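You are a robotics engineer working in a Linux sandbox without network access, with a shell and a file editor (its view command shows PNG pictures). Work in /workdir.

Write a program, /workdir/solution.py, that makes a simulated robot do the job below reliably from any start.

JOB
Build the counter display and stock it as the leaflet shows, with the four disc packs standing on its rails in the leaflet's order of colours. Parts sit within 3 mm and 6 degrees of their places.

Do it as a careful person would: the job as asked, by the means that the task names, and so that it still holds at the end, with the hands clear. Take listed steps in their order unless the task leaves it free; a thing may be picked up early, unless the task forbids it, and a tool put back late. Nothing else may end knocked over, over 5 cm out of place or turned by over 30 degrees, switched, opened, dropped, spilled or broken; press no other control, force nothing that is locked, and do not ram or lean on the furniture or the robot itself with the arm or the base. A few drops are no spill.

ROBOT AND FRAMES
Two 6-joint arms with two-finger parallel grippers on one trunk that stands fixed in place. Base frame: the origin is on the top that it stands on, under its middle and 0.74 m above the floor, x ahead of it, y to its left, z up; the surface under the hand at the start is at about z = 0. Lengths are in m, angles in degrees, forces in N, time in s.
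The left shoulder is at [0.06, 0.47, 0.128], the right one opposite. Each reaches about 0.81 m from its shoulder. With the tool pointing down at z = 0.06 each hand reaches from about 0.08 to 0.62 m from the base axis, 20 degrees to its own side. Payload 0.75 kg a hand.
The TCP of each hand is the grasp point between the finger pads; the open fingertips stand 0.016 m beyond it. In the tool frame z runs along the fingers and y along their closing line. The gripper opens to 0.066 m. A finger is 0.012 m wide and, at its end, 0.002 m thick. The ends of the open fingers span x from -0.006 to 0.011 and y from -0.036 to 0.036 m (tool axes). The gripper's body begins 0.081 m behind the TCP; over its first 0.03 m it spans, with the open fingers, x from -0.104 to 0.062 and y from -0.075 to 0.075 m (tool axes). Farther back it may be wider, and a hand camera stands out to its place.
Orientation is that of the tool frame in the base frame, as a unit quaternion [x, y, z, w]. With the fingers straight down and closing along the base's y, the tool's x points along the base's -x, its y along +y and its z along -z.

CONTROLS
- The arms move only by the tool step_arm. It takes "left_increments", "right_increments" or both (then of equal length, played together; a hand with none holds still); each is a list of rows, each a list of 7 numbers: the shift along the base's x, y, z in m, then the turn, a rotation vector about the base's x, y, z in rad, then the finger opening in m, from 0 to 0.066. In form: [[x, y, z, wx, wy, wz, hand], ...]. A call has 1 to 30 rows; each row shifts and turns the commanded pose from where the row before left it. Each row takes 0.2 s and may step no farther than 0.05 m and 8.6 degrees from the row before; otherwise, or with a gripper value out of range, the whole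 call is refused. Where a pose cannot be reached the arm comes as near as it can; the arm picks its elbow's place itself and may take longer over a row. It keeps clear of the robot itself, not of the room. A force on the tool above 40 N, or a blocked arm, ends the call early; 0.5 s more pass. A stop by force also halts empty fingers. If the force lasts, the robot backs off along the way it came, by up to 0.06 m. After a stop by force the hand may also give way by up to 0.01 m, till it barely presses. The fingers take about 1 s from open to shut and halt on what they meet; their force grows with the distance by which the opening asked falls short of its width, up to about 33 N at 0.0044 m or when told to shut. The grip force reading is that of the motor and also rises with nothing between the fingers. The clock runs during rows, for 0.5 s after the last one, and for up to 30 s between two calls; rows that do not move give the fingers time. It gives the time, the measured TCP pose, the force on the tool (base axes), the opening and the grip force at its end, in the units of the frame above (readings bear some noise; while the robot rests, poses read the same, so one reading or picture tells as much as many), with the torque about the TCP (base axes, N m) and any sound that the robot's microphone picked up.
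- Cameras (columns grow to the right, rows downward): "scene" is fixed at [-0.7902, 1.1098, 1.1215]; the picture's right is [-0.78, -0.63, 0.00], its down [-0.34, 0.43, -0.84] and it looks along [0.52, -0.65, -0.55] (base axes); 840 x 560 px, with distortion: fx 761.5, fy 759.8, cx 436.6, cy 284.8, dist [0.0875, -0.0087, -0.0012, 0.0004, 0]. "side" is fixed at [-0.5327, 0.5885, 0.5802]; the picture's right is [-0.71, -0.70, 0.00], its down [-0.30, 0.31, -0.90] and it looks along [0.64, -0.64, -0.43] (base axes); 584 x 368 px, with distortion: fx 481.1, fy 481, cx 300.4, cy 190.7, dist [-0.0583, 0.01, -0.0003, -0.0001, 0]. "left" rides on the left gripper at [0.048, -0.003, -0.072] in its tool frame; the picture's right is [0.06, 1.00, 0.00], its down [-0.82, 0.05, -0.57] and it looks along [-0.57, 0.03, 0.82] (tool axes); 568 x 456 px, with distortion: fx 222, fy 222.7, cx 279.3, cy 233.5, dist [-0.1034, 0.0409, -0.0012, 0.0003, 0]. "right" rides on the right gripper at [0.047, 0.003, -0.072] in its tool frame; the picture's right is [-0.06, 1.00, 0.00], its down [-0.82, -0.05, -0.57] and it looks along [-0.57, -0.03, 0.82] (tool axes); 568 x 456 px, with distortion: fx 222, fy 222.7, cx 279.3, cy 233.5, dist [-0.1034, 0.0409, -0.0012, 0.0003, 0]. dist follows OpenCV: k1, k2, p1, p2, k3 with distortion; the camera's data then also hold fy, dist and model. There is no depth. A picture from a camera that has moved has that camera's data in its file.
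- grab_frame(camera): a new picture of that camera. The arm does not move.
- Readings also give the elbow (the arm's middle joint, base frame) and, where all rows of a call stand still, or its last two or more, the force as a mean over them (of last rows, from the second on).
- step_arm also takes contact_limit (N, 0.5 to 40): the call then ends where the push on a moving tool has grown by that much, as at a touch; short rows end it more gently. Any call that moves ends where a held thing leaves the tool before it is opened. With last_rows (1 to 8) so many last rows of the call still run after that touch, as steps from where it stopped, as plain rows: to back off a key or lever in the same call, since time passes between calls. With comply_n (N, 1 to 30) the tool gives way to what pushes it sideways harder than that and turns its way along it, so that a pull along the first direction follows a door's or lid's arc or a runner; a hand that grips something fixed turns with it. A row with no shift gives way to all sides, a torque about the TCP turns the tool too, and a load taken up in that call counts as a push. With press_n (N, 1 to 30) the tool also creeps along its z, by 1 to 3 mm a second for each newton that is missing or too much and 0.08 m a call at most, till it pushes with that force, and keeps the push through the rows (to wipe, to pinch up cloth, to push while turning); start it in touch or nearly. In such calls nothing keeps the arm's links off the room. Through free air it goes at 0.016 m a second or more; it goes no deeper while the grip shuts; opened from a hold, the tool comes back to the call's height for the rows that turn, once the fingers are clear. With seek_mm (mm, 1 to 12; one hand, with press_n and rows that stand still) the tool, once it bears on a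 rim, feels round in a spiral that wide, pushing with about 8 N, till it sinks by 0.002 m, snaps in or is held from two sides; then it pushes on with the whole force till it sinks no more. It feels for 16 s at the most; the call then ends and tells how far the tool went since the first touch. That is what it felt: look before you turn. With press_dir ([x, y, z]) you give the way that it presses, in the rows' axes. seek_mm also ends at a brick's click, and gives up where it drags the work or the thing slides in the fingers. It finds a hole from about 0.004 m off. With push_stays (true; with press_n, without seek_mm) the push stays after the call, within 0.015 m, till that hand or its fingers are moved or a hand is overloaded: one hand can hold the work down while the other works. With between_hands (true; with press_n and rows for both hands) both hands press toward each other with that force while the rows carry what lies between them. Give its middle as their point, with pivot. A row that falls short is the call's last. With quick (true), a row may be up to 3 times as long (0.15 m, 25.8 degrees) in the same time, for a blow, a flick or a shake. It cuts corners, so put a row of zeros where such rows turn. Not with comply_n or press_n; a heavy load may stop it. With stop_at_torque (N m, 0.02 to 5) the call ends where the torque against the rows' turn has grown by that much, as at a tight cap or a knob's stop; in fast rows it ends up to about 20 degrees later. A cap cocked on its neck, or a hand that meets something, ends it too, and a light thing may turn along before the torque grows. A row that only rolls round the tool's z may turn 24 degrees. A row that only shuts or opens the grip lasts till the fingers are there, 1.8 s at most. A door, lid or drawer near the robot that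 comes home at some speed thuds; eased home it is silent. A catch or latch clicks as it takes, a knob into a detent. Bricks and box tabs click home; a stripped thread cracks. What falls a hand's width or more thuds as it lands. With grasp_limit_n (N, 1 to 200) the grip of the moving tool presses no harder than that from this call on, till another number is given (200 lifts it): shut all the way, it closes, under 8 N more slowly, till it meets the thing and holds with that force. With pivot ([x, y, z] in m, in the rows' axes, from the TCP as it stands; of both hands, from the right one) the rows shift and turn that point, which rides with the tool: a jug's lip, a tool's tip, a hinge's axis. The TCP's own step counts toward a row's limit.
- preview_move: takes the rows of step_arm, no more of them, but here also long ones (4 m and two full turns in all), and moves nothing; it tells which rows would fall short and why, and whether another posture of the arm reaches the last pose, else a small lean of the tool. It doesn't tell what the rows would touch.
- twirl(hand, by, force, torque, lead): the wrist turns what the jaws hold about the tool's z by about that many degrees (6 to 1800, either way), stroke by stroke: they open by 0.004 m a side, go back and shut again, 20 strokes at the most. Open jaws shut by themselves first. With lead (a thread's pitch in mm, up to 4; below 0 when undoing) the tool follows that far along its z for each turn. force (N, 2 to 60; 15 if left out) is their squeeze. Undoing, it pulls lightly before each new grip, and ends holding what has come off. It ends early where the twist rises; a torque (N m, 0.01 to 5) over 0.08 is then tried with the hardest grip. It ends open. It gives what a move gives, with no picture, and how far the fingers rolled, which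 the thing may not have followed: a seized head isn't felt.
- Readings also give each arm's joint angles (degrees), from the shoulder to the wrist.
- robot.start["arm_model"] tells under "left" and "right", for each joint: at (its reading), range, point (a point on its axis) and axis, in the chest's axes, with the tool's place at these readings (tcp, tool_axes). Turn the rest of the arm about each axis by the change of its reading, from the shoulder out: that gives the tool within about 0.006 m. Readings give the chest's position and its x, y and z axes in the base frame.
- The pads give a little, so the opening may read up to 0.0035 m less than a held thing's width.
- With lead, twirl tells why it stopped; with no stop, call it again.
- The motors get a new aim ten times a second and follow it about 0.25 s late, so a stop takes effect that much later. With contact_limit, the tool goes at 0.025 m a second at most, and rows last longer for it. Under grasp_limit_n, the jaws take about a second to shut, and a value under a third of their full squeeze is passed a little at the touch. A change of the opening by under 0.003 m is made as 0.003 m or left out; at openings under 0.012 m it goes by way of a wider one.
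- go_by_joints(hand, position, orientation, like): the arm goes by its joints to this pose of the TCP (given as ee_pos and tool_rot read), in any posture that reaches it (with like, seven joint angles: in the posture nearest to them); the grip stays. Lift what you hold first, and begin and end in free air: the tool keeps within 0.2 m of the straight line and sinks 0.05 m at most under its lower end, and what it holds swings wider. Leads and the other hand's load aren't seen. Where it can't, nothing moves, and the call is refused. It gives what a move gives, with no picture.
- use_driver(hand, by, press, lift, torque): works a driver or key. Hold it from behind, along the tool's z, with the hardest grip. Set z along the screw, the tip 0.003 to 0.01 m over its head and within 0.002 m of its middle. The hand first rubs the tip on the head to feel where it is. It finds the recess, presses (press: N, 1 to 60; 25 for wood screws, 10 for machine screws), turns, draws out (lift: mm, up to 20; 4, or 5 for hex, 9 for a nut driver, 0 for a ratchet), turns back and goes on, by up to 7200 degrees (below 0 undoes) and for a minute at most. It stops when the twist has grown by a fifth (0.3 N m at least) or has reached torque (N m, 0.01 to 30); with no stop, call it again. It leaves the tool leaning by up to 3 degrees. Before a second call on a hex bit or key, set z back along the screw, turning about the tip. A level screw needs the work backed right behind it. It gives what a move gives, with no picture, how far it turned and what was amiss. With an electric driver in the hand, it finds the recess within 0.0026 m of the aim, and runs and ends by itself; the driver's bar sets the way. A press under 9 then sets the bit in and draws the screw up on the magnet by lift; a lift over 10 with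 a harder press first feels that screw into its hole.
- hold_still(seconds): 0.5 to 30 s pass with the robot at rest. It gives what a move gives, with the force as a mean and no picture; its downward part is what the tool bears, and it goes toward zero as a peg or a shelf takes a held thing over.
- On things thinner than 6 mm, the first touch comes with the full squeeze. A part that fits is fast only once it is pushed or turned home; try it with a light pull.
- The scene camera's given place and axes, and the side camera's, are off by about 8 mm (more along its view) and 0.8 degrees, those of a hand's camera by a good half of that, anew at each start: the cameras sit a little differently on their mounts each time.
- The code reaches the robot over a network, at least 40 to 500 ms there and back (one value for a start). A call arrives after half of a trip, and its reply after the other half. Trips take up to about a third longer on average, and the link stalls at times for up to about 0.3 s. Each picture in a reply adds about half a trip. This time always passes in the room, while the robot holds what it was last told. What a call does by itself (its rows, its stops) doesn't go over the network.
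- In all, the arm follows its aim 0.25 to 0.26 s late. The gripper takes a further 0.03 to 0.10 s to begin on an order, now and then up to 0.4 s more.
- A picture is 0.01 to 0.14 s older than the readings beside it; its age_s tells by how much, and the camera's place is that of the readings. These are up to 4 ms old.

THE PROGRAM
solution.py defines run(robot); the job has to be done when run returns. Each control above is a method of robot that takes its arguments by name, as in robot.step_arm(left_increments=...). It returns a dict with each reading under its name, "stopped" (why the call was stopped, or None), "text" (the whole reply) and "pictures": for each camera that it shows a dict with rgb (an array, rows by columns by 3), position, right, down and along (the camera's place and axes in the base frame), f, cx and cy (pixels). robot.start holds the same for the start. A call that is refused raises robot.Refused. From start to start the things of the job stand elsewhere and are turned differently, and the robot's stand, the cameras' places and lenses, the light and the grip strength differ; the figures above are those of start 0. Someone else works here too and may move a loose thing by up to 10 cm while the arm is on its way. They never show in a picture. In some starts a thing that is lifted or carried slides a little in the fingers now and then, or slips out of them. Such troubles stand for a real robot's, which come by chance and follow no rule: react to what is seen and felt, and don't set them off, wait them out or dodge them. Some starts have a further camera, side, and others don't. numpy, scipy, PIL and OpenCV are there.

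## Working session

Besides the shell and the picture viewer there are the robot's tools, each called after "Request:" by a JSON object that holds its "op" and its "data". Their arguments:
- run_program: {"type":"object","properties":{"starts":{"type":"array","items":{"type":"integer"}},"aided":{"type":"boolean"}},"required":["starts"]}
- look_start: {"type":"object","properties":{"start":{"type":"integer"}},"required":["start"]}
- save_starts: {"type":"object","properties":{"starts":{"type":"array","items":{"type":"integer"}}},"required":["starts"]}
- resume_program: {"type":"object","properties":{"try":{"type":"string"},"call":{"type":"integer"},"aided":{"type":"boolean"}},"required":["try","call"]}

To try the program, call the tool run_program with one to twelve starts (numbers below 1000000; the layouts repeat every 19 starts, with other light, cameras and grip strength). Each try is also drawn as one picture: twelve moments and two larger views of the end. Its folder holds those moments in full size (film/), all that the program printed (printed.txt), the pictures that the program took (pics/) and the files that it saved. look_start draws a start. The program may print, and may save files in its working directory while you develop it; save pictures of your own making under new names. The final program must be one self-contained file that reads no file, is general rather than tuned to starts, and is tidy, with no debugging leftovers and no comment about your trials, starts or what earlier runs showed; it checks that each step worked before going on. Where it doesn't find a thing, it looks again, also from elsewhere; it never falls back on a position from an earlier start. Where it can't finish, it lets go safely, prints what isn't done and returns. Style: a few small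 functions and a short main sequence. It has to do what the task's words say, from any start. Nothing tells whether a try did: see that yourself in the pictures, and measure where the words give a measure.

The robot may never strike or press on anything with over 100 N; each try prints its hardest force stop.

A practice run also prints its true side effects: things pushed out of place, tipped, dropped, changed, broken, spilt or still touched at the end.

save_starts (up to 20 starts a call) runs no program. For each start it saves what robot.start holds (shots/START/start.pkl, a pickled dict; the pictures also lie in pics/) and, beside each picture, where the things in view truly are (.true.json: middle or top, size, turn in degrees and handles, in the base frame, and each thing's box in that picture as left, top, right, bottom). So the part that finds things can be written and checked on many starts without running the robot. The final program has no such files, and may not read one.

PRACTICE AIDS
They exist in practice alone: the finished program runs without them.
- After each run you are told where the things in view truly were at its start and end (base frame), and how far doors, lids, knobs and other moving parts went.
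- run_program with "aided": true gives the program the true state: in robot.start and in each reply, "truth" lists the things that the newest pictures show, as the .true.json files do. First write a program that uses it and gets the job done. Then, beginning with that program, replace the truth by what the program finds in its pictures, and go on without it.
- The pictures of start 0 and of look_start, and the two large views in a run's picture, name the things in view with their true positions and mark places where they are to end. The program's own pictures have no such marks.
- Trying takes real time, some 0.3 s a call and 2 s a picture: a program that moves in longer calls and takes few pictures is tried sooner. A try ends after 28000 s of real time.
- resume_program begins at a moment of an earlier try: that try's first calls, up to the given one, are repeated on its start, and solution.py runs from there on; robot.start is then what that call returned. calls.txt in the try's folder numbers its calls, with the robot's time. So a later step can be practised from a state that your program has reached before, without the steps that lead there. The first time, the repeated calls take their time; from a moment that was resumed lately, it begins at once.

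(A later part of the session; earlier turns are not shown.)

```bash
cd /workdir && cat src/a_geom.py src/b_parts.py src/c_vision.py
```

```text
"""Builds the counter display and stocks it with the four disc packs.

The hands' cameras look over the bench. Models of the things are laid on the pictures, first by colour and then by
their edges; the base also serves to calibrate the arms. Each of the leaflet's steps is then planned, carried out while
the other hand's camera watches, and inspected. After any trouble the hands withdraw and look again.

Poses are 4 x 4 matrices in metres. Joint angles are in degrees, and the sizes of shapes in millimetres.
"""
import collections
import contextlib
import functools
import itertools
import math

import cv2
import numpy as np
from numpy.linalg import inv, norm
from scipy.optimize import least_squares
from scipy.spatial import ConvexHull
from scipy.spatial.transform import Rotation

MM = 0.001
DEG = math.pi / 180
RANDOM = np.random.default_rng(0)


class Trouble(Exception):
    """A step did not work."""


class Missing(Trouble):
    """A thing is not seen where it was."""

    def __init__(self, thing):
        super().__init__(f"the {thing.name} is not where it was")
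        self.thing = thing


# ---------------------------------------------------------------- poses

def pose(rotation=np.eye(3), place=(0, 0, 0)):
    T = np.eye(4)
    T[:3, :3], T[:3, 3] = rotation, place
    return T


def shift(x=0, y=0, z=0):
    """A shift in millimetres."""
    return pose(place=np.array([x, y, z]) * MM)


def turn(axis, degrees):
    """A turn about the x, y or z axis."""
    i, j = {"x": (1, 2), "y": (2, 0), "z": (0, 1)}[axis]
    T = np.eye(4)
    T[i, i] = T[j, j] = math.cos(degrees * DEG)
    T[j, i] = math.sin(degrees * DEG)
    T[i, j] = -T[j, i]
    return T


def carry(T, points):
    """Points given in the frame T, in the frame that T is given in."""
    return points @ T[:3, :3].T + T[:3, 3]


def nudge(v):
    """The pose of a shift and a rotation vector."""
    return pose(Rotation.from_rotvec(v[3:]).as_matrix(), v[:3])


def offset(T):
    """The shift and the rotation vector of a pose."""
    return np.r_[T[:3, 3], Rotation.from_matrix(T[:3, :3]).as_rotvec()]


def spread(*sizes):
    """Uncertainties along and about x, y and z, given in millimetres and degrees."""
    return np.array(sizes) * ([MM] * 3 + [DEG] * 3)


def unit(v):
    return v / np.maximum(norm(v, axis=-1, keepdims=True), 1e-12)


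def cross(u, v):
    """The cross product of vectors in a plane."""
    return u[..., 0] * v[..., 1] - u[..., 1] * v[..., 0]


def heading(T):
    return math.atan2(T[1, 0], T[0, 0]) / DEG


# ---------------------------------------------------------------- shapes

class Prism:
    """An anticlockwise outline with clockwise holes (mm), drawn out along the third of `axes`."""

    def __init__(self, axes, low, high, *loops):
        self.axes = ["xyz".index(a) for a in axes]
        self.low, self.high = low * MM, high * MM
        self.loops = [np.array(loop, float) * MM for loop in loops]
        self.a = np.vstack(self.loops)
        self.b = np.vstack([np.roll(loop, -1, 0) for loop in self.loops])

    def edges(self):
        """Each edge's ends, the normals of its two faces, and whether it only parts facets of a curve."""
        back = np.argsort(self.axes)
        for loop in self.loops:
            ahead = np.roll(loop, -1, 0)
            normals = np.c_[unit(ahead - loop)[:, ::-1] * [1, -1], np.zeros(len(loop))]
            for a, b, n, before in zip(loop, ahead, normals, np.roll(normals, 1, 0)):
                for z, up in ((self.low, -1.0), (self.high, 1.0)):
                    yield np.array([[*a, z], [*b, z], n, [0, 0, up]])[:, back], False
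                yield np.array([[*a, self.low], [*a, self.high], n, before])[:, back], n @ before > 0.85

    def inside(self, flat):
        """Whether points lie within the outline."""
        x, y = flat[:, :1], flat[:, 1:2]
        (ax, ay), (bx, by) = self.a.T, self.b.T
        crossed = ((ay > y) != (by > y)) & (x < ax + (y - ay) * (bx - ax) / (by - ay + 1e-15))
        return crossed.sum(1) % 2 == 1

    def hides(self, points, eye):
        """Whether the line of sight to each point passes through the prism."""
        p, d = points[:, self.axes], (eye - points)[:, self.axes] + 1e-12
        box = np.array([[*self.a.min(0), self.low], [*self.a.max(0), self.high]])
        t = (box[:, None] - p) / d
        t0, t1 = np.maximum(t.min(0).max(1), 0), np.minimum(t.max(0).min(1), 1)
        hidden = t0 < t1
        start = (p + t0[:, None] * d)[hidden, :2] + 1e-7 * unit(d[hidden, :2])
        run = ((t1 - t0)[:, None] * d)[hidden, None, :2]
        side, to = self.b - self.a, self.a - start[:, None]
        det = cross(run, side) + 1e-18
        along, across = cross(to, side) / det, cross(to, run) / det
        cut = ((along > 0) & (along < 1) & (across >= 0) & (across <= 1)).any(1)
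        hidden[hidden] = cut | self.inside(start)
        return hidden

    def distance(self, points):
        """How far points lie outside the prism; below zero inside it."""
        p = points[:, self.axes]
        side, to = self.b - self.a, p[:, None, :2] - self.a
        t = np.clip((to * side).sum(2) / (side * side).sum(1), 0, 1)
        flat = norm(to - t[..., None] * side, axis=2).min(1) * np.where(self.inside(p), -1, 1)
        deep = np.maximum(self.low - p[:, 2], p[:, 2] - self.high)
        return np.hypot(np.maximum(flat, 0), np.maximum(deep, 0)) + np.minimum(np.maximum(flat, deep), 0)


class Shape:
    """Prisms of one colour, with points spaced along their edges."""

    def __init__(self, colour, *prisms, step=2.0):
        self.colour, self.prisms = colour, prisms
        rows = []
        for prism in prisms:
            for (a, b, n1, n2), curved in prism.edges():
                count = max(1, round(norm(b - a) / (step * MM)))
                rows += [[*(a + (b - a) * (i + 0.5) / count), *unit(b - a), *n1, *n2, curved] for i in range(count)]
        rows = np.array(rows)
        rows = rows[self.distance(rows[:, :3] + 0.2 * MM * (rows[:, 6:9] + rows[:, 9:12])) > 0]
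        self.points, self.along, self.n1, self.n2 = np.split(rows[:, :12], 4, 1)
        self.curved = rows[:, 12] > 0
        corners = np.array([edge[0] for prism in prisms for edge, _ in prism.edges()])
        self.low, self.high = corners.min(0), corners.max(0)

    def distance(self, points):
        return np.min([prism.distance(points) for prism in self.prisms], 0)

    def hides(self, points, eye):
        return np.any([prism.hides(points, eye) for prism in self.prisms], 0)


def box(x0, x1, y0, y1):
    return [(x0, y0), (x1, y0), (x1, y1), (x0, y1)]


def arc(x, y, radius, start=0, end=360, step=15):
    return [(x + radius * math.cos(a * DEG), y + radius * math.sin(a * DEG)) for a in np.arange(start, end, step)]


def notch(middle, width, top, bottom):
    """A notch with a flared mouth in an upper edge that runs from right to left."""
    right = [(width / 2 + 1.5, top), (width / 2, top - 3), (width / 2, bottom)]
    return [(middle + x, y) for x, y in mirrored(right)]


def hole(x, y, width, length):
    return box(x - width / 2, x + width / 2, y - length / 2, y + length / 2)[::-1]


def slab(axes, low, high, x0, x1, y0, y1, *holes):
    return Prism(axes, low, high, box(x0, x1, y0, y1), *holes)


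def mirrored(half):
    """A symmetrical outline from its right half."""
    return half + [(-x, y) for x, y in half[::-1]]


# Parts have x along the display's length, y toward its back and z up. The base and the rack have
# their origin on their top, and the sides and the tag have theirs where the tab begins.
BASE = Shape("walnut", Prism(
    "xyz", -22, 0,
    arc(112, 62, 8, 0, 91, 22.5) + arc(-112, 62, 8, 90, 181, 22.5)
    + arc(-112, -67, 8, 180, 271, 22.5) + arc(112, -67, 8, 270, 361, 22.5),
    hole(-97, 0, 9.6, 60.6), hole(97, 0, 9.6, 60.6), hole(0, -61.7, 16.6, 4.6)), step=3)
SIDE = Shape("beech", Prism(
    "yzx", -4.5, 4.5,
    [(-55, 0), (-30, 0), (-30, -12), (-28, -15), (28, -15), (30, -12), (30, 0), (65, 0), (65, 108), (61, 112)]
    + notch(50, 4.6, 112, 92) + [(39, 112), (35, 108), (35, 39), (28, 32)]
    + notch(14, 10.6, 32, 15) + notch(-34, 10.6, 32, 15) + [(-49, 32), (-55, 26)]))
RAIL = Shape("beech", Prism("yzx", -110, 110, arc(0, 0, 5, step=20)),
             *[Prism("yzx", 41.5 * i - 6.5, 41.5 * i + 6.5, arc(0, 0, 9, step=20)) for i in range(-2, 3)])
DISC = Shape(None, Prism("yzx", -10, 10, arc(0, 0, 35, step=7.5)))
SIGN = Shape("maroon", Prism("xzy", -2, 2, mirrored(
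    [(97 - x, 14 - z) for x, z in notch(0, 9.8, 14, 0)] + [(112.5, 0), (115, 2.5), (115, 57.5), (112.5, 60)])))
TAG = Shape("beech", Prism("xzy", -2, 2, mirrored([(6.5, -15), (8, -12), (8, 0), (22, 0), (22, 24), (20, 26)])), step=1)
RACK = Shape("beech", slab("xyz", -20, 0, -75, 75, -45, 45, hole(-55, 0, 10, 61), hole(0, 0, 10, 61),
                           hole(52, 0, 17, 5)), step=3)
SIGN_REST = Shape("beech", slab("xyz", 0, 16, -60, 60, -25, 25), step=3)
RAIL_REST = Shape("walnut", slab("xyz", 0, 5, -96, 96, -7, 7), *[
    Prism("yzx", x - 4, x + 4, mirrored([(45, 0), (45, 22), (32, 22), (32, 14), (20, 14), (20, 22)]))
    for x in (-100, 100)], step=3)
PACK_REST = Shape("beech", Prism("yzx", -105, 105, mirrored([(34, 0), (34, 13), (23, 13), (23, 4)])), step=4)

# The leaflet, its view from above, in which the packs show as stripes, and the tent that it is part of.
LEAFLET = Shape("white", slab("xzy", 0, 2, -210, 210, 0, 297), step=6)
STRIPES = 151.5 + 15.6 * (np.arange(4) - 1.5)
PLAN = Shape("walnut", slab("xzy", -0.4, -0.3, 106.5, 196.5, 37.5, 92, *[hole(x, 62, 7.5, 26) for x in STRIPES]))
TENT = Shape("white", Prism("yzx", -210, 210, [(3, 0), (195, 0), (147, 259)]), step=50)

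# What else the hands have to keep clear of: the room and the robot itself.
MAST = Shape(None, Prism("xyz", 0, 110, arc(0, 0, 53, step=30)),
             Prism("xzy", -30, 30, [(-30, 110), (30, 110), (-20, 480), (80, 560), (80, 750), (-110, 750)]), step=50)
STAND = Shape(None, Prism("xyz", 0, 18, arc(0, 0, 110, 22.5, 380, 45)), Prism("xyz", 18, 165, arc(0, 0, 72, step=30)),
              slab("xyz", 0, 50, -190, 0, -60, 60), step=50)
WALL = Shape(None, slab("xyz", 0, 800, 720, 800, -900, 900), step=500)
LIMB = Shape(None, slab("xyz", -20, 320, -30, 30, -30, 30), step=100)
UPPER_LIMB = Shape(None, slab("xyz", 0, 330, -75, 25, -45, 45), step=100)
PALM = Shape(None, slab("xyz", -102, -74, -34, 16, -76, 76), slab("xyz", -96, -69, 28, 62, -12, 12),
             slab("xyz", -138, -88, -110, -45, -26, 26), slab("xyz", -215, -102, -40, 28, -30, 30), step=14)
FINGER = Shape(None, *[Prism("yzx", x0, x1, outline) for x0, x1, outline in (
    (-2, 11, [(0, 17), (0.5, 5), (6.5, 5), (2, 17)]), (-9, 14, [(0.5, 5), (2, -12), (14, -12), (6.5, 5)]),
    (-20, 20, [(2, -12), (5, -34), (25, -34), (14, -12)]),
    (-30, 26, [(5, -34), (7, -74), (28, -74), (28, -44), (25, -34)]))], step=8)


# ---------------------------------------------------------------- pictures

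class Thing:
    """A shape at a pose; its carrier is the thing that it stands in and moves with."""

    def __init__(self, name, shape, place, colour=None, carrier=None):
        self.name, self.shape, self.pose = name, shape, place
        self.colour, self.carrier = colour or shape.colour, carrier

    @property
    def middle(self):
        return carry(self.pose, (self.shape.low + self.shape.high) / 2)


@functools.lru_cache
def finger_hulls(millimetres):
    """The planes that bound convex pieces of the two fingers at an opening, in the tool frame."""
    pieces = ([(11.5, -1, 17), (0.5, -1, 16), (11.5, 4, 17), (0.5, 4, 16), (23, 5, -40), (23, 24, -40),
               (-28, 6, -48), (-28, 24, -48)],
              [(x, y, z) for x, z in ((22, -39), (28, -46), (28, -56), (20, -64), (-28, -46), (-24, -64))
               for y in (5.5, 36)],
              [(x, y, z) for x in (-22, 21) for y in (5.5, 36) for z in (-60, -81)])
    return [ConvexHull((np.array(piece) + [0, millimetres / 2, 0]) * [MM, side * MM, MM]).equations
            for piece in pieces for side in (-1, 1)]


class View:
    """What a hand's camera can see at given joint readings."""

    def __init__(self, arm, joints, opening):
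        self.arm, self.joints, self.fingers = arm, joints, finger_hulls(round(opening / MM))
        self.focal, self.centre, self.size, self.lens = arm.optics
        self.place()

    def place(self):
        """Takes the camera's pose from the arm's present model."""
        self.tool = self.arm.model.tool(self.joints)
        self.camera = self.tool @ self.arm.model.mount

    def project(self, points):
        """The pixels at which points appear."""
        p = carry(inv(self.camera), points)
        x, y = np.moveaxis(p[..., :2] / np.maximum(p[..., 2:], 1e-3), -1, 0).clip(-3, 3)
        k1, k2, p1, p2, _ = self.lens
        r = x * x + y * y
        gain = 1 + k1 * r + k2 * r * r
        bent = np.stack([x * gain + 2 * p1 * x * y + p2 * (r + 2 * x * x),
                         y * gain + 2 * p2 * x * y + p1 * (r + 2 * y * y)], -1)
        return bent * self.focal + self.centre

    def shows(self, points, things=()):
        """Whether points are in the picture, and hidden neither by the fingers nor by these things."""
        eye, pixels = self.camera[:3, 3], self.project(points)
        seen = ((pixels > 3) & (pixels < self.size - 4)).all(1) & ((points - eye) @ self.camera[:3, 2] > 0.01)
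        for planes in self.fingers:
            rate = (points - eye) @ self.tool[:3, :3] @ planes[:, :3].T
            t = -(planes[:, :3] @ self.arm.model.mount[:3, 3] + planes[:, 3]) / (rate + 1e-15)
            seen &= np.where(rate < 0, t, 0).max(1).clip(0) > np.where(rate >= 0, t, 1).min(1).clip(None, 1)
        for thing in things:
            back = inv(thing.pose)
            if thing.shape is PALM and norm(thing.pose[:3, 3] - self.tool[:3, 3]) < 0.002:
                continue
            start, ends = carry(back, eye), carry(back, points[seen])
            if len(ends) and (np.minimum(start, ends.min(0)) < thing.shape.high).all() \
                    and (np.maximum(start, ends.max(0)) > thing.shape.low).all():
                seen[seen] = ~thing.shape.hides(ends, start)
        return seen

    def silhouette(self, thing):
        """A mask of the pixels that a thing may cover."""
        points = carry(thing.pose, thing.shape.points)
        points, covered = points[carry(inv(self.camera), points)[:, 2] > 0.01], np.zeros(self.size[::-1], np.uint8)
        if len(points):
            cv2.fillConvexPoly(covered, cv2.convexHull(self.project(points).round().astype(np.int32)), 1)
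        return cv2.dilate(covered, np.ones((5, 5))) > 0

    def outline(self, things, others=()):
        """The edge points of these things that the picture shows, and their edges' directions."""
        rows = []
        for thing in things:
            shape = thing.shape
            sight = unit(carry(inv(thing.pose), self.camera[:3, 3]) - shape.points)
            f1, f2 = (sight * shape.n1).sum(1), (sight * shape.n2).sum(1)
            keep = ((f1 * f2 < 0) | (np.minimum(f1, f2) > 0.12) & ~shape.curved)
            keep &= np.abs((sight * shape.along).sum(1)) < 0.95
            lifted = shape.points + 0.3 * MM * unit(shape.n1 + shape.n2)
            keep[keep] = self.shows(carry(thing.pose, lifted[keep]), [*things, *others])
            rows.append(np.c_[carry(thing.pose, shape.points[keep]), shape.along[keep] @ thing.pose[:3, :3].T])
        return np.split(np.vstack(rows), 2, 1)


class Picture(View):
    """A view with the picture that was taken there."""

    def __init__(self, arm, joints, opening, rgb):
        super().__init__(arm, joints, opening)
        self.rgb = rgb.astype(np.float32)

    def sample(self, pixels):
        return cv2.remap(self.rgb, pixels.astype(np.float32), None, cv2.INTER_CUBIC, borderMode=cv2.BORDER_REPLICATE)

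    def edges(self, pixels, normals, reach, count=6):
        """Offsets and strengths of the likeliest edges along each normal."""
        steps = np.arange(-reach - 2, reach + 2.01, 0.5)
        line = pixels[:, None] + steps[:, None] * normals[:, None]
        aside = normals[:, None, ::-1] * [1, -1]
        profile = np.mean([self.sample(line + k * aside) for k in (-1.6, -0.8, 0, 0.8, 1.6)], 0)
        change = profile[:, 3:] - profile[:, :-3]
        grey = change.mean(2, keepdims=True)
        slope = norm(grey + 2 * (change - grey), axis=2)
        left, middle, right = slope[:, :-2], slope[:, 1:-1], slope[:, 2:]
        where = steps[2:-3] + 0.25 + 0.25 * (left - right) / np.minimum(left - 2 * middle + right, -1e-6)
        sharp = np.maximum(middle - cv2.blur(slope, (13, 1))[:, 1:-1] * 0.8, 0) * (middle >= np.maximum(left, right))
        strength = sharp ** 2 / (sharp ** 2 + 30)
        best = np.argsort(-strength, 1)[:, :count]
        return np.take_along_axis(where, best, 1), np.take_along_axis(strength, best, 1)


def doubt(frame, sizes):
    """The covariance of a small motion about the base's origin, from uncertainties in some frame."""
    R, p = frame[:3, :3], frame[:3, 3]
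    lever = np.block([[R, np.cross(p, R.T).T], [np.zeros((3, 3)), R]]) * sizes
    return lever @ lever.T


def edge_terms(picture, things, others, most):
    """Edge points in a picture: their pixels, their normals, and how a small motion moves them along these."""
    points, along = picture.outline(things, others)
    pick = RANDOM.permutation(len(points))[:most]
    points, along = points[pick], along[pick]
    pixels = picture.project(points)
    rates = np.stack([picture.project(points + 1e-5 * e) - pixels for e in np.eye(3)], 2) / 1e-5
    normals = unit(np.einsum("nij,nj->ni", rates, along))[:, ::-1] * [1, -1]
    pull = np.einsum("ni,nij->nj", normals, rates)
    return pixels, normals, np.c_[pull, np.cross(points, pull)]


def snap(rates, where, strength, steps, before, widths, share):
    """Draws trial steps toward the edges within ever narrower widths; returns them and how firmly each is held."""
    for width in widths:
        miss = where - (steps @ rates.T)[..., None]
        near = strength * np.exp(-0.5 * (miss / width) ** 2)
        near *= share / (near.sum(2, keepdims=True) + 0.2) / width ** 2
        firmness = (rates.T * near.sum(2)[:, None]) @ rates + np.eye(6)
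        pull = (near * miss).sum(2) @ rates - steps - before
        steps = steps + np.linalg.solve(firmness, pull[..., None])[..., 0]
    return steps, firmness


def align(pictures, things, covariance, others=(), tries=60):
    """The rigid motion that lays these things' edges on those in the pictures, their match, and its covariance."""
    values, vectors = np.linalg.eigh(covariance)
    root = vectors * np.sqrt(values.clip(1e-14))
    state, motion, match, sure = np.zeros(6), np.eye(4), 0.0, covariance
    for scatter, starts, most in ((1.0, tries, 300), (0.3, tries // 2, 450), (0.0, 1, 1500), (0.0, 1, 1500)):
        moved = [Thing(t.name, t.shape, motion @ t.pose) for t in things]
        terms = [(p, *edge_terms(p, moved, others, most // len(pictures))) for p in pictures]
        rates = np.vstack([np.zeros((0, 6))] + [term[3] for term in terms]) @ root
        if len(rates) < 12:
            return motion, 0.0, covariance
        reach = min(3 + 2.5 * scatter * np.percentile(norm(rates, axis=1), 90), 60)
        where, strength = np.hstack([p.edges(pixels, normals, reach) for p, pixels, normals, _ in terms if len(pixels)])
        steps = scatter * RANDOM.normal(size=(starts, 6)) * np.linspace(0, 1.5, starts)[:, None] ** 0.5
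        widths = np.geomspace(max(reach / 8, 1.0), 1.0 if scatter else 0.6, 8)
        steps, firmness = snap(rates, where, strength, steps, state, widths, min(1.0, 60 * len(pictures) / len(rates)))
        miss = where - (steps @ rates.T)[..., None]
        matches = (strength * np.exp(-0.5 * (miss / (1.2 if scatter else 0.8)) ** 2)).max(2).mean(1)
        best = np.argmax(matches - 0.003 * ((steps + state) ** 2).sum(1))
        state, match, sure = state + steps[best], matches[best], root @ inv(firmness[best]) @ root.T
        step, middle = root @ steps[best], moved[0].middle
        motion = (pose(place=middle + step[:3] + np.cross(step[3:], middle)) @ nudge(np.r_[0, 0, 0, step[3:]])
                  @ pose(place=-middle) @ motion)
    return motion, match, sure
```

```bash
cd /workdir && cat src/e_arm.py src/h_plan.py dev/runner.py
```

```text
# ---------------------------------------------------------------- moving the arms

# By how many degrees each joint trails its aim, and the torque (N m) that bends it by one degree.
PLAY = np.array([0.35, 0.65, 0.4, 0.2, 0.2, 0.5])
STIFFNESS = np.array([43, 265, 227, 10.4, 45, 10.4]) * DEG
DOWN = turn("y", 180)
WIDE = 0.066


def grid(x, y, z, step):
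    """Points on the surface of a box (mm)."""
    axes = [np.linspace(a, b, math.ceil((b - a) / step) + 1) for a, b in (x, y, z)]
    points = np.array(list(itertools.product(*axes)))
    return points[((points == points.min(0)) | (points == points.max(0))).any(1)] * MM


FINGER_POINTS = np.vstack([grid((x0, x1), (y0, y1), (z, z), 7 if z > -20 else 12) for z, x0, x1, y0, y1 in (
    (17, 0, 10, 0, 2), (10, -3, 11, 0.5, 5), (2, -6, 12, 1, 8), (-8, -10, 14, 2, 12), (-20, -16, 17, 3, 18),
    (-34, -22, 21, 5, 25), (-48, -30, 26, 6, 28), (-62, -30, 22, 7, 28))])
PALM_POINTS = np.vstack([grid((-34, 16), (-76, 76), (-102, -74), 13), grid((28, 62), (-12, 12), (-96, -69), 12),
                         grid((-110, -45), (-26, 26), (-138, -88), 17), grid((-40, 28), (-30, 30), (-215, -120), 24)])
LIMB_POINTS = grid((-30, 30), (-30, 30), (0, 320), 60)


def hand_points(opening):
    """Points on the hand, in the tool frame."""
    finger = FINGER_POINTS + [0, opening / 2, 0]
    return np.vstack([finger, finger * [1, -1, 1], PALM_POINTS])


def hand_things(tool, opening):
    """The palm and the two fingers as things."""
    finger = tool @ shift(y=opening / 2 / MM)
    return [Thing("hand", PALM, tool), Thing("hand", FINGER, finger),
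            Thing("hand", FINGER, finger @ shift(y=-opening / MM) @ np.diag([1, -1, 1, 1]))]


def distance(points, things, most=0.03):
    """The least distance from the points to these things, up to `most`."""
    for thing in things:
        local = carry(inv(thing.pose), points)
        near = local[np.maximum(thing.shape.low - local, local - thing.shape.high).max(1) < max(most, 0.002)]
        if len(near):
            most = min(most, thing.shape.distance(near).min())
    return most


class Arm:
    """An arm with its readings, its model and its load; `grip` is the tool's pose in the frame of the load."""

    def __init__(self, robot, name, y, both):
        self.robot, self.name, self.shoulder, self.both = robot, name, shift(60, y, 128), both
        self.home = np.array([-math.copysign(15, y), -22, 105, 0, 97, 0])
        self.load = self.grip = self.chosen = self.tone = None
        self.read(robot.start)
        self.aim, self.asked = self.joints, WIDE
        self.trim, self.side, self.force = np.zeros(6), np.zeros(6), np.zeros(3)
        data = robot.start["pictures"][name]
        self.optics = (np.array([data["f"], data["fy"]]), np.array([data["cx"], data["cy"]]),
                       np.array(data["rgb"].shape[1::-1]), data["dist"])
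        self.mount = inv(self.shoulder @ forward(self.joints)) @ camera_pose(data)
        self.model = Model(self.shoulder, self.mount)

    def read(self, reply):
        """Takes the joint angles from the pose that a reply gives; the load goes with the tool."""
        reading = pose(Rotation.from_quat(reply[self.name + "_tool_rot"]).as_matrix(), reply[self.name + "_ee_pos"])
        self.joints = backward(inv(self.shoulder) @ reading)
        self.opening, self.posture = reply[self.name + "_opening"], reply[self.name + "_joint angles"]
        if self.load:
            self.load.pose = self.tool @ inv(self.grip)

    @property
    def tool(self):
        return self.model.tool(self.joints)

    def holds(self, width):
        """Whether the shut fingers stand as far apart as a thing of this width would keep them."""
        return max(0.4 * width, 0.95 * width - 0.004) < self.opening < 1.05 * width + 0.002

    def look(self):
        reply = self.robot.grab_frame(camera=self.name)
        return Picture(self, self.joints, self.opening, reply["pictures"][self.name]["rgb"])

    def limbs(self, joints):
        upper = self.model.stand @ turn("z", joints[0]) @ turn("y", joints[1])
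        return [Thing("arm", UPPER_LIMB, upper), Thing("arm", LIMB, upper @ shift(z=UPPER_ARM) @ turn("y", joints[2]))]

    def body(self, joints, opening):
        return self.limbs(joints) + hand_things(self.model.tool(joints), opening)

    def clearance(self, joints, opening, things, load=np.zeros((0, 3))):
        """How far the hand, the forearm and a load's points stay from the table, the arm itself and these things."""
        upper, fore = self.limbs(joints)
        hand = carry(self.model.tool(joints), np.vstack([hand_points(opening), load]))
        points = np.vstack([hand, carry(fore.pose, LIMB_POINTS)])
        return distance(points, things, min(points[:, 2].min() + 0.006, distance(hand, [upper], 0.07) - 0.04))

    def rows(self, aims, speed):
        """Rows, each short enough, that run the joints' aims through these values."""
        rows, last = [], forward(self.aim)
        for aim in aims:
            count = np.abs((aim - self.aim) / [3.5, 3, 4, 7, 7, 7]).max()
            for joints in np.linspace(self.aim, aim, 5):
                rate = offset(inv(forward(joints)) @ forward(joints + (aim - self.aim) / 100)) * 100
                count = max(count, norm(rate[:3]) / 0.04, norm(rate[3:]) / (7.5 * DEG))
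            for joints in np.linspace(self.aim, aim, int(count / speed) + 2)[1:]:
                T = forward(joints)
                rows.append([*(T[:3, 3] - last[:3, 3]), *offset(T @ inv(last))[3:], self.asked])
                last = T
            self.aim = aim
        return rows

    def drive(self, aims, speed=1.0, rest=2):
        """Moves the joints' aims and rests; checks that the arm was not stopped and still holds its load."""
        rows = self.rows(aims, speed) + [[0] * 6 + [self.asked]] * rest
        for i in range(0, len(rows), 30):
            reply = self.robot.step_arm(**{self.name + "_increments": np.array(rows[i:i + 30]).tolist()})
            for arm in self.both:
                arm.read(reply)
            if reply["stopped"] or "out of reach" in reply["text"]:
                self.aim, self.side, self.force = self.joints + sag(self.joints), np.zeros(6), np.zeros(3)
                self.anchor()
                raise Trouble(f"the {self.name} arm was stopped: {reply['stopped'] or 'out of reach'}")
        if self.load and not self.holds(self.chosen.width):
            raise Trouble(f"the {self.load.name} slipped out of the fingers")

    def follow(self, path, speed=1.0, rest=2, force=np.zeros(3)):
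        """Leads the joints along a path, allowing for their sag and play, and builds up a force on the way."""
        aims, last = [], self.joints
        for joints, push in zip(path, np.linspace(self.force, force, len(path) + 1)[1:]):
            levers = np.array([self.model.tool(joints + 0.01 * e) - self.model.tool(joints) for e in np.eye(6)])
            torques = levers[:, :3, 3] @ push / (0.01 * DEG)
            self.side = np.clip(self.side + (joints - last) / 0.15, -1, 1)
            aims.append(joints + sag(joints) + self.trim + PLAY * self.side + torques / STIFFNESS)
            last = joints
        self.force = force
        self.drive(aims, speed, rest)

    def anchor(self):
        """Sets the robot's commanded pose to the joints' aims, from which all rows are counted."""
        T = self.shoulder @ forward(self.aim)
        with contextlib.suppress(self.robot.Refused):
            self.read(self.robot.go_by_joints(hand=self.name, position=T[:3, 3].tolist(), like=self.posture,
                                              orientation=Rotation.from_matrix(T[:3, :3]).as_quat().tolist()))

    def grasp(self, opening):
        self.asked = opening
        self.drive([], rest=4)

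    def slide(self, *goals, speed=1.0, force=np.zeros(3)):
        """Moves the tool along straight lines."""
        self.follow([q for a, b in zip((self.tool, *goals), goals) for q in self.line(a, b)], speed, 2, force)

    def settle(self, tool, within=0.0012):
        """Brings the tool to a pose in free air, trimming the joints' aims by what they miss."""
        self.slide(tool)
        for _ in range(5):
            error = offset(inv(tool) @ self.tool)
            if norm(error * [1, 1, 1, 0.08, 0.08, 0.08]) < within:
                return
            self.trim = np.clip(self.trim + 0.5 * (self.model.joints(tool) - self.joints), -1.5, 1.5)
            self.slide(tool)

    def line(self, start, goal):
        """Joint angles along the straight line between two poses of the tool."""
        step = np.r_[goal[:3, 3] - start[:3, 3], offset(goal @ inv(start))[3:]]
        count = int(max(norm(step[:3]) / 0.004, norm(step[3:]) / (2.5 * DEG))) + 1
        return [self.model.joints(pose(place=start[:3, 3]) @ nudge(step * s) @ pose(start[:3, :3]))
                for s in np.arange(1, count + 1) / count]

    def arches(self, start, goal):
        """Paths in joint space: plain arches from low to high, then ever more crooked ones."""
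        def raised(joints, height, tuck):
            T = self.model.tool(joints)
            T[:2, 3] -= tuck * unit(T[:2, 3] - self.shoulder[:2, 3])
            T[2, 3] = max(T[2, 3], height)
            return self.model.joints(T)

        for crook, tuck, height in itertools.product(range(16), (0, 0.06, 0.14), (0.15, 0.2, 0.25, 0.3)):
            vias = [raised(start, height, 0), raised(start, height, tuck),
                    raised(goal, height, tuck), raised(goal, height, 0)]
            vias += np.repeat(RANDOM.normal(size=(2, 6)), 2, 0) * crook * [1, 1, 1, 2, 2, 2]
            path = [start, *np.clip(vias, *(JOINT_LIMITS + [3, -3]).T), goal]
            yield [b for a, b in zip(path, path[1:]) if np.abs(b - a).max() > 0.01] or [goal]

    def route(self, start, goal, gap):
        """The first path along which the gap to other things stays wide, or else the one where it stays widest."""
        best, best_path, ends = -0.6, None, (gap(start), gap(goal))
        for path in self.arches(start, goal):
            steps = np.vstack([np.linspace(a, b, int(np.abs((b - a) / [2, 2, 3, 6, 6, 8]).max()) + 2)[1:]
                               for a, b in zip([start] + path, path)])
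            places = np.array([self.model.tool(joints)[:3, 3] for joints in (start, *steps)])
            wanted = np.minimum(*[end + 0.15 * norm(places[1:] - places[i], axis=1)
                                  for i, end in zip((0, -1), ends)]).clip(None, 0.025)
            spare = 0
            for i in RANDOM.permutation(len(steps)):
                spare = min(spare, (gap(steps[i]) - wanted[i]) / (abs(wanted[i]) + 0.005))
                if spare < best:
                    break
            if spare > best:
                best, best_path = spare, path
            if best > -0.12:
                break
        if not best_path:
            raise Trouble(f"no clear way for the {self.name} arm")
        return best_path


# ---------------------------------------------------------------- choosing grips

class Grip:
    """The tool's pose in a part's frame, the width that it holds and the openings for coming and going.

    A final grip can set the part in; a flat one takes it by its edges where it lies on its face.
    """

    def __init__(self, tool, width, cost, play, spare, final=False, flat=False):
        self.tool, self.width, self.cost, self.final, self.flat = tool, width * MM, cost, final, flat
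        self.loose, self.snug = (width + play) * MM, (width + min(play, spare)) * MM


def grips(shape, width, closing, spots, tilts, liked=0, final=True, play=14, spare=8, bite=7):
    """Grips across a part, the fingertips `bite` beyond one of the spots and tilted about their closing line."""
    found, across = [], {"x": turn("z", 90), "y": np.eye(4), "z": turn("x", 90)}[closing]
    for (rank, spot), tilt, flip in itertools.product(enumerate(spots), tilts, (0, 180)):
        tool = shift(*spot) @ across @ turn("y", tilt) @ DOWN @ turn("z", flip) @ shift(-5, 0, bite - 17)
        if shape.distance(carry(tool, PALM_POINTS)).min() > 0.01:
            found.append(Grip(tool, width, 0.1 * (rank > 0) + abs(tilt - liked) / 300, play, spare, final))
    return found


def edge_grips(shape, normal, closing, *spans):
    """Grips across the edges of a part that lies flat; each span is a width and its middle in the part's plane."""
    found, axes = [], np.eye(3)
    n, y = "xyz".index(normal), axes["xyz".index(closing)]
    for (width, *middle), face, flip, tilt in itertools.product(spans, (1, -1), (1, -1), (0, -20, 20, -40, 40)):
        tool = pose(np.c_[np.cross(flip * y, face * axes[n]), flip * y, face * axes[n]], np.insert(middle, n, 0) * MM)
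        tool = tool @ shift(z=shape.high[n] / MM) @ turn("y", tilt) @ shift(-6, 0, -17)
        found.append(Grip(tool, width, 0.2 + abs(tilt) / 100, min(10, WIDE / MM - width), 6, flat=True))
    return found


def spins(step):
    """The turns that leave a part looking the same: end for end, and in steps about its x."""
    return [turn("z", flip) @ turn("x", roll) for flip in (0, 180) for roll in range(0, 360, step)]


GRIPS = {
    BASE: grips(BASE, 18.2, "x", [(-110.9, 0, -2), (110.9, 0, -2)], range(-30, 31, 15), play=4.5),
    SIDE: [*grips(SIDE, 9, "x", [(0, -10, 16)], range(-70, 31, 10), -20),
           *grips(SIDE, 9, "x", [(0, 50, 78), (0, 50, 50), (0, -10, 20)], range(-90, 91, 15), final=False),
           *edge_grips(SIDE, "x", "y", (30, 50, 55), (30, 50, 80)),
           *edge_grips(SIDE, "x", "z", (47, -10, 8.5))],
    RAIL: [*grips(RAIL, 18, "y", [(0, 0, -1)], range(-45, 46, 15)),
           *grips(RAIL, 18, "y", [(-41.5, 0, -1), (41.5, 0, -1)], range(-60, 61, 15), final=False)],
    DISC: [*grips(DISC, 20, "x", [(0, 0, 19)], [0], play=12),
           *edge_grips(DISC, "x", "y", (60, 0, 21))],
    SIGN: [*grips(SIGN, 4, "y", [(0, 0, 42), (-30, 0, 42), (30, 0, 42)], range(-60, 61, 15)),
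           *grips(SIGN, 4, "y", [(-65, 0, 42), (65, 0, 42)], range(-60, 61, 15), final=False),
           *edge_grips(SIGN, "y", "z", (60, -15, 30), (60, 15, 30), (60, -50, 30), (60, 50, 30))],
    TAG: [*grips(TAG, 4, "y", [(0, 0, 18)], range(-20, 21, 10), play=10, spare=4),
          *grips(TAG, 4, "y", [(0, 0, -6)], (-135, -120, 120, 135, 180), final=False),
          *grips(TAG, 4, "y", [(-17, 0, 10)], (-90, -120), final=False),
          *grips(TAG, 4, "y", [(17, 0, 10)], (90, 120), final=False),
          *edge_grips(TAG, "y", "x", (44, 0, 12), (16, 0, -7)),
          *edge_grips(TAG, "y", "z", (41, 0, 5.5), (26, -15, 13), (26, 15, 13))]}
LIKENESSES = {BASE: [np.eye(4)], SIDE: [np.eye(4)], TAG: [np.eye(4)],
              RAIL: spins(15), DISC: spins(10), SIGN: spins(360)}
# How far (mm) each part is lifted to come clear, and how far back along the fingers a hand comes from and goes to.
HOVER = {BASE: 0, SIDE: 28, RAIL: 30, DISC: 28, SIGN: 44, TAG: 28}
BACK = shift(z=-50)
Hold = collections.namedtuple("Hold", "arm grip score place")
Way = collections.namedtuple("Way", "score first last meeting")


def ease(arm, stations, things):
    """How comfortably the arm takes these poses and openings: 1 at best, 0 where it cannot."""
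    joints = np.array([arm.model.joints(tool) for tool, _ in stations])
    reach = min(1.0, min(margin(q) for q in joints) / 15, (joints[:, 2].min() - 10) / 35)
    lean = 1 + stations[0][0][2, 2]
    if reach <= 0 or lean > 1.2 or np.ptp(joints, axis=0).max() > 60:
        return 0.0
    room = 1.0
    for q, (_, opening) in zip(joints, stations):
        room = min(room, (arm.clearance(q, opening, things) - 0.0015) / 0.008) if room > 0 else 0.0
    return reach * math.sqrt(max(room, 0)) * (1 - 0.25 * lean)


def entry(shape):
    """The pose, from its place, at which a part is let go. The tag, too short for the fingers, drops the last bit."""
    return shift(z=-4) @ turn("x", 9) @ shift(z=15) if shape is TAG else np.eye(4)


def best_hold(arm, grip, part, place, things, setting):
    """An arm's grip on a part at a place, in the most comfortable of the part's like poses there."""
    best, opening = Hold(arm, grip, 0.0, place), grip.snug if setting else grip.loose
    for likeness in LIKENESSES[part.shape]:
        tool = (place @ entry(part.shape) if setting else place) @ likeness @ grip.tool
        if (1 - grip.cost) * (0.75 - 0.25 * tool[2, 2]) > best.score:
            stations = [(tool, opening), (tool @ shift(z=-25), opening), (tool @ BACK, opening),
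                        (shift(z=HOVER[part.shape]) @ tool, grip.width)]
            score = (1 - grip.cost) * ease(arm, stations, things)
            if score > best.score:
                best = Hold(arm, grip, score, place @ likeness)
    return best


def holds(arms, part, place, things, setting):
    """All holds that can set a part in at a place, or that can pick it up from there or have done so."""
    holding = [Hold(arm, arm.chosen, 1.0, place) for arm in arms if arm.load is part and not setting]
    found = holding or [best_hold(arm, grip, part, place, things, setting)
                        for arm in arms for grip in GRIPS[part.shape] if grip.final or not setting]
    return [hold for hold in found if hold.score > 0]


def meeting(part, giver, taker, likeness, things):
    """A score and a pose in the air at which the part can pass from one hold to the other."""
    first, second = giver.grip.tool, likeness @ taker.grip.tool
    apart = min(distance(carry(b, hand_points(taker.grip.loose)), hand_things(a, giver.grip.loose))
                for a, b in ((first, second), (first @ BACK, second), (first, second @ BACK)))
    upright = pose(Rotation.align_vectors([[0, 0, -1], [0, giver.arm.shoulder[1, 3], 0]],
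                                          [unit(first[:3, 2] + second[:3, 2]), second[:3, 2] - first[:3, 2]],
                                          [np.inf, 1])[0].as_matrix())
    best = 0.0, None
    for _ in range(30 * int(apart > 0.005)):
        place = shift(*RANDOM.uniform((200, -130, 120), (380, 130, 260))) \
            @ nudge(spread(0, 0, 0, 20, 20, 35) * RANDOM.normal(size=6)) @ upright
        score = min(1.0, (apart - 0.005) / 0.01) * (1 - place[2, 3])
        for hold, tool, other, far in ((giver, first, taker, second), (taker, second, giver, first)):
            if score > best[0]:
                score *= ease(hold.arm, [(place @ tool, WIDE), (place @ tool @ BACK, WIDE)],
                              things + other.arm.limbs(other.arm.model.joints(place @ far)))
        if score > best[0] and min(carry(place, part.shape.points)[:, 2].min(),
                                   distance(carry(place, part.shape.points[::6]), things)) > 0.025:
            best = score, place
    return best


def plan(picks, sets, part, things):
    """The best way from a hold that picks a part up to one that sets it in: the same, or the other arm's."""
    ways = [Way(a.score * b.score, a, b, None) for a in picks for b in sets if a.arm is b.arm and a.grip is b.grip]
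    best = max(ways, key=lambda way: way.score, default=Way(0.0, None, None, None))
    passes = [(a, b, likeness) for a in picks for b in sets if a.arm is not b.arm for likeness in LIKENESSES[part.shape]
              if -0.85 < a.grip.tool[:3, 2] @ (likeness @ b.grip.tool)[:3, 2] < 0.85]
    passes.sort(key=lambda pair: -pair[0].score * pair[1].score * RANDOM.uniform(0.6, 1))
    for a, b, likeness in passes[:400]:
        if 0.25 * a.score * b.score > best.score:
            score, place = meeting(part, a, b, likeness, things)
            best = max(best, Way(0.4 * a.score * b.score * score, a, b, (place, likeness)), key=lambda way: way.score)
    return best


def relay(arms, picks, sets, part, things):
    """A way that only passes the part to a hold from which the other arm can take it back in a better one."""
    for grip in sorted(GRIPS[part.shape], key=lambda grip: grip.cost + RANDOM.uniform(0, 0.3)):
        for arm in arms:
            between = [Hold(arm, grip, 1.0, None)]
            way = plan([hold for hold in picks if hold.arm is not arm], between, part, things)
            if way.score > 0.02 and plan(between, sets, part, things).score > 0.02:
                return way
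    return None


def workability(arms, base_pose, jobs, things, least=0.0):
    """How well the worst of the jobs can be done with the base at a pose; gives up below `least`."""
    worst = 1.0
    for part, place, picks, built in jobs:
        display = [Thing("base", BASE, base_pose)] + [Thing("part", shape, base_pose @ at) for shape, at in built]
        sets = holds(arms, part, base_pose @ place, things + display, True)
        passing = 0.0 if part.shape is TAG else 0.3
        scores = [a.score * b.score * (a.grip is b.grip if a.arm is b.arm else passing) for a in picks for b in sets]
        worst = min(worst, max(scores, default=0.0))
        if worst <= least:
            break
    return worst


def drags(base, hold, things, count=400):
    """Paths, grown at random, along which a hold can drag the base clear of everything."""
    def at(step):
        return shift(*step[:2]) @ base.pose @ turn("z", step[2] / 2)

    def within_reach(step):
        tool = at(step) @ hold.grip.tool
        return ease(hold.arm, [(tool, hold.grip.loose), (tool @ BACK, hold.grip.loose)], things) > 0.3

    rim = base.shape.points[base.shape.points[:, 2] < -0.001][::2]
    rim = np.vstack([rim + [0, 0, z] for z in (0.002, 0.02)])
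    paths, room = [np.zeros((1, 3))], distance(carry(base.pose, rim), things)
    for _ in range(count * 4):
        towards = RANDOM.uniform(-200, 200, 3)
        path = min(paths, key=lambda path: norm(path[-1] - towards))
        step = path[-1] + 18 * unit(towards - path[-1])
        wanted = min(0.014, room + 0.002 * (len(path) - 1))
        if len(paths) < count and distance(carry(at(step), rim), things) > wanted and within_reach(step):
            paths.append(np.vstack([path, step]))
    return [[at(step) for step in path[1:]] for path in paths[1:]]
"""Dev harness: logging, overlays, checkpoints."""
import sys,os,pickle,time,traceback; sys.path.insert(0,'/workdir/dev')
import main as M
from main import *
from rec import Rec
import sv
np.set_printoptions(suppress=True,linewidth=200)
S1=spread(1,1,1,1,1,1)
NAMED={id(v):k for k,v in vars(M).items() if isinstance(v,(Shape,Thing))}
for sh,gs in GRIPS.items():
    for i,g in enumerate(gs): NAMED[id(g)]=(NAMED[id(sh)],i)
class Pk(pickle.Pickler):
    def persistent_id(s,o): return 'robot' if isinstance(o,Rec) else NAMED.get(id(o))
def save(robot,state,tag=''):
    Pk(open(f'ck_{robot.n}.pkl','wb')).dump(state); print('CHECKPOINT',robot.n,tag)
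def restore(robot,path):
    class Un(pickle.Unpickler):
        def persistent_load(s,k): return robot if k=='robot' else getattr(M,k) if isinstance(k,str) else GRIPS[getattr(M,k[0])][k[1]]
    return Un(open(path,'rb')).load()
COUNT=[0]; _align=M.align; ON=[True]
def align_hook(pictures,things,cov,others=(),tries=60):
    r=_align(pictures,things,cov,others,tries)
    if ON[0] and len(pictures)<=2 and tries==60:
        th=[Thing(t.name,t.shape,r[0]@t.pose) for t in things]; COUNT[0]+=1
        os.makedirs('my',exist_ok=True)
        sv.sheet([sv.draw(p,th,others,s=1.5) for p in pictures],len(pictures),f'my/{COUNT[0]:03d}_{things[0].name}.jpg',labels=[f'{COUNT[0]} {things[0].name} {r[1]:.2f}'])
    return r
M.align=align_hook

def resume(robot,run,call):
    """Restores the checkpoint of a try; numbers calls on from there."""
    robot=Rec(robot); robot.n=call
    return robot,restore(robot,f'/workdir/runs/{run}/ck_{call}.pkl')
import builtins
_print=builtins.print
def quiet():
    """Sends prints to debug.txt; say() prints to both."""
    f=open('debug.txt','w')
    def p(*a,**k): _print(*a,file=f,flush=True)
    builtins.print=p
def say(*a):
    if builtins.print is not _print: builtins.print(*a)
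    _print(*a)

def hooks(robot,limit=4):
    """Checkpoints after each fit and before each recovery."""
    fit0,rec0=M.fit,M.recover; n=[0]
    def fit1(bench,step):
        fit0(bench,step); save(robot,bench,f'fit {bench.steps.index(step)}')
    def rec1(bench,trouble):
        save(robot,(bench,getattr(trouble,'thing',None)),'trouble'); n[0]+=1
        say('TROUBLE',robot.n,[bool(s.part) for s in bench.steps].index(False) if not all(s.part for s in bench.steps) else 'end',trouble)
        if n[0]>limit: raise SystemExit
        rec0(bench,trouble)
    M.fit,M.recover=fit1,rec1
def whole(robot,limit=4):
    robot=Rec(robot); t0=time.process_time(); quiet(); hooks(robot,limit)
    bench=Bench(robot); bench.steps=leaflet_steps(bench,take_stock(bench)); save(robot,bench,'stock')
    go_on(bench)
def go_on(bench):
    try: M.persevere(bench); say('DONE',round(time.process_time()))
    except (Trouble,SystemExit) as e: say('GAVE UP',e)
def carry_on(robot,run,call,limit=4):
    robot,state=resume(robot,run,call); quiet(); hooks(robot,limit)
    if isinstance(state,tuple):
        state,thing=state
        try: M.recover(state,Missing(thing) if thing else Trouble('resumed'))
        except Trouble as e: say('recover failed',e)
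    go_on(state)

def droppy(steps,seed=0):
    """Practice only: opens the fingers part way through the first carry of these steps."""
    rng=np.random.default_rng(seed); todo=set(steps); travel0=Bench.travel
    def travel(bench,arm,joints):
        i=[bool(s.part) for s in bench.steps].index(False) if bench.steps and not all(s.part for s in bench.steps) else -1
        if arm.load and i in todo:
            todo.discard(i); things=bench.around(arm); load=carry(inv(arm.grip),arm.load.shape.points[::4])
            path=arm.route(arm.joints,joints,lambda q: arm.clearance(q,arm.opening,things,load))
            f=rng.uniform(0.05,0.6); k=int(np.argmax([np.abs(b-a).max() for a,b in zip(path,path[1:])])) if len(path)>1 else 0
            arm.follow(path[:k+1]+[path[k]+f*(path[min(k+1,len(path)-1)]-path[k])],0.6)
            say('DROP',arm.robot.n,arm.load.name,arm.load.middle.round(3))
            with contextlib.suppress(Trouble): arm.grasp(arm.chosen.width+0.01)
            arm.grasp(0.0)
        travel0(bench,arm,joints)
    Bench.travel=travel

def misplace(steps,seed=0):
    """Practice only: spoils the remembered place of the step's part (or of the base, for negative steps) by 3-10 cm."""
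    rng=np.random.default_rng(seed); todo=set(steps); fit0=M.fit
    def fit1(bench,step):
        i=bench.steps.index(step)
        for k in (i,-i-1):
            if k in todo:
                todo.discard(k); part=spare_parts(bench,step)[0]; t=bench.base if k<0 else part.carrier or part; G=bench.group(t)
                for _ in range(300):
                    a=rng.uniform(0,7); d=rng.uniform(20,100); T=shift(d*np.cos(a),d*np.sin(a))@pose(place=t.middle)@turn('z',rng.uniform(-15,15))@pose(place=-t.middle)
                    if distance(np.vstack([carry(T@g.pose,g.shape.points) for g in G]),bench.without(*G))>0.02: 
                        move(G,T); say('MISPLACED',t.name,round(d)); break
        fit0(bench,step)
    M.fit=fit1
def fail_at(robot,name):
    """Practice only: the real run(), with an error while this part is held."""
    set0=M.set_in; quiet()
    def set1(bench,arm,place):
        if arm.load.name==name:
            bench.travel(arm,arm.model.joints(shift(z=40)@bench.base.pose@place@arm.grip)); raise ValueError('injected')
        set0(bench,arm,place)
    M.set_in=set1; M.print=lambda *a,**k: say(*a) if str(a[0]).startswith(('Not','The','Look')) else builtins.print(*a)
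    M.run(Rec(robot))
```

```bash
cd /workdir && grep -n -A6 "MISPLACED base" runs/040_start99/debug.txt runs/040_start102/debug.txt runs/040_start103/debug.txt | cut -c1-220 | head -90; cat src/g_find.py | sed -n 1,200p | grep -n "def refine" -A16; grep -n "^FAIR\|^GOOD\|^FLAT\|^LOOSE\|FAIR, " src/*.py
```

```text
runs/040_start99/debug.txt:14:MISPLACED base 52
runs/040_start99/debug.txt-15-side  0.75 left 0.87 grip 11 left 0.87 grip 11  51 14
runs/040_start99/debug.txt-16-   pick rack 0.82 [ 0.7 -0.3  0.3 -0.1  0.  -0. ]
runs/040_start99/debug.txt-17-   pick side 0.88 [ 0.7 -0.4  0.4 -0.4  0.1 -0.1]
runs/040_start99/debug.txt-18-      shut [ 0.8 -1.2  1.2 -0.3  0.1 -0.2] 0.0079
runs/040_start99/debug.txt-19-      display 0.14 [-1.  -1.3  0.1  0.  -0.   0.6] 0.06 [ 1.4  1.5 -0.4] 0.21 [ 1.3  2.1 -3.3]
runs/040_start99/debug.txt-20-Looking again, as the base is not where it was.
--
runs/040_start99/debug.txt:116:MISPLACED base 27
runs/040_start99/debug.txt-117-pack  0.74 left 1.00 grip 0 left 0.74 grip 0  14 4
runs/040_start99/debug.txt-118-   pick pack 0.9 [-0.7 -0.6 -0.  -0.   0.2  0.3]
runs/040_start99/debug.txt-119-   pick pack 0.9 [-0.9 -0.6 -0.  -0.2  0.5  0.3]
runs/040_start99/debug.txt-120-      shut [ 0.9 -0.9  1.1  0.1  0.3  0. ] 0.0187
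runs/040_start99/debug.txt-121-      display 0.26 [ 4.2  1.6 -0.1  0.  -0.  -1.6] 0.24 [-0.2 -0.  -0. ] 0.54 [0.1 4.7 1.6]
runs/040_start99/debug.txt-122-      grip 1 0.72 [ 0.9 -4.7 -1.2 -3.4 -3.8  0.7]
--
runs/040_start102/debug.txt:35:MISPLACED base 29
runs/040_start102/debug.txt-36-side  0.78 left 0.88 grip 12 left 0.88 grip 12  51 12
runs/040_start102/debug.txt-37-   pick rack 0.76 [-0.3  0.3  0.2  0.1  0.2 -0.1]
runs/040_start102/debug.txt-38-   pick side 0.75 [-0.2  0.3  0.3  0.1  0.1 -0.1]
runs/040_start102/debug.txt-39-      shut [ 1.5  1.   1.8 -0.2  0.3  0. ] 0.0077
runs/040_start102/debug.txt-40-      display 0.48 [ 1.5 -2.1 -0.2 -0.  -0.   4.6] 0.26 [-0.  -0.  -0.8] 0.54 [ 0.1  0.1 -0. ]
runs/040_start102/debug.txt-41-      grip 1 0.73 [-0.1  0.2 -0.5 -0.7 -0.1 -0.1]
--
runs/040_start102/debug.txt:251:MISPLACED base 26
runs/040_start102/debug.txt-252-pack  0.74 left 1.00 grip 1 left 0.74 grip 1  18 4
runs/040_start102/debug.txt-253-   pick pack 0.94 [-0.2  0.5 -0.5 -0.   0.1  0.2]
runs/040_start102/debug.txt-254-   pick pack 0.94 [-0.3  0.5 -0.6 -0.   0.3  0.2]
runs/040_start102/debug.txt-255-      shut [ 0.1 -1.6  2.2  0.2 -0.1 -0.2] 0.0187
runs/040_start102/debug.txt-256-      display 0.18 [-1.4  1.9  0.  -0.  -0.   0.7] 0.12 [-0.8  0.2 -0.1] 0.24 [-0.2  1.6  1.4]
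runs/040_start102/debug.txt-257-Looking again, as the base is not where it was.
--
runs/040_start103/debug.txt:69:MISPLACED base 48
runs/040_start103/debug.txt-70-rail  0.91 right 0.99 grip 5 right 0.92 grip 5  40 24
runs/040_start103/debug.txt-71-   pick rail rest 0.67 [ 0.1  0.1  0.3 -0.1 -0.1  0. ]
runs/040_start103/debug.txt-72-   pick rail 0.74 [-0.8  0.2  0.8 -0.1 -0.4  0. ]
runs/040_start103/debug.txt-73-      shut [-0.   0.1  1.8  0.1  0.2  0. ] 0.0166
runs/040_start103/debug.txt-74-      display 0.12 [-2.   0.7 -0.   0.  -0.   0.2] 0.11 [-0.1  0.7  0.2] 0.13 [ 0.4  0.4 -0.5]
runs/040_start103/debug.txt-75-Looking again, as the base is not where it was.
--
runs/040_start103/debug.txt:138:MISPLACED base 30
runs/040_start103/debug.txt-139-pack  0.74 right 1.00 grip 0 right 0.74 grip 0  12 4
runs/040_start103/debug.txt-140-   pick pack 0.95 [ 0.   0.1  0.1  0.   0.3 -0.1]
runs/040_start103/debug.txt-141-   pick pack 0.96 [-0.1  0.1  0.2  0.   0.6  0. ]
runs/040_start103/debug.txt-142-      shut [ 0.6  0.   1.6 -0.1  0.2  0. ] 0.0187
runs/040_start103/debug.txt-143-      display 0.12 [ 0.2 -2.7  0.   0.  -0.   0.9] 0.14 [-0.6 -1.9 -0.9] 0.15 [ 0.8 -0.8 -0.2]
runs/040_start103/debug.txt-144-Looking again, as the base is not where it was.
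--
runs/040_start103/debug.txt:184:MISPLACED base 62
runs/040_start103/debug.txt-185-tag   0.77 left 1.00 grip 4 left 0.77 grip 4  9 10
runs/040_start103/debug.txt-186-   pick rack 0.75 [-2.6 -0.4  0.7 -0.2  0.2  0.2]
runs/040_start103/debug.txt-187-   pick tag 0.88 [-2.9 -0.3  0.7 -0.1  0.4 -0.1]
runs/040_start103/debug.txt-188-      shut [ -8.7   3.3 -13.1  -1.5  -2.1   0.5] 0.0
runs/040_start103/debug.txt-189-Looking again, as the fingers missed the tag.
runs/040_start103/debug.txt-190-CHECKPOINT 481 trouble
133:def refine(pictures, things, sizes, others):
134-    """Moves things together to where the pictures show them nearby, and returns how well they match there."""
135-    motion, match, _ = align(pictures, things, doubt(pose(place=things[0].middle), sizes), others)
136-    if match > FAIR:
137-        move(things, motion)
138-    return match
139-
140-
141-def find(pictures, votes, things, rests, slack, others):
142-    """Moves a group to where its colours and edges fit the pictures best; returns how well its edges match there."""
143-    first = things[0]
144-    alike = [other for other in others if other.colour == first.colour]
145-    best_score, best_match, best_place = 0.0, 0.0, first.pose
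146-    for width in (1, 2, 3):
147-        for place, merit in [(best_place, 0.3)] + propose(votes, things, rests, slack):
148-            move(things, place @ inv(first.pose))
149-            match = refine(best_pictures(pictures, things, others, 5), things, width * slack + SLIGHT, others)
src/g_find.py:14:FAIR, GOOD = 0.45, 0.62
```

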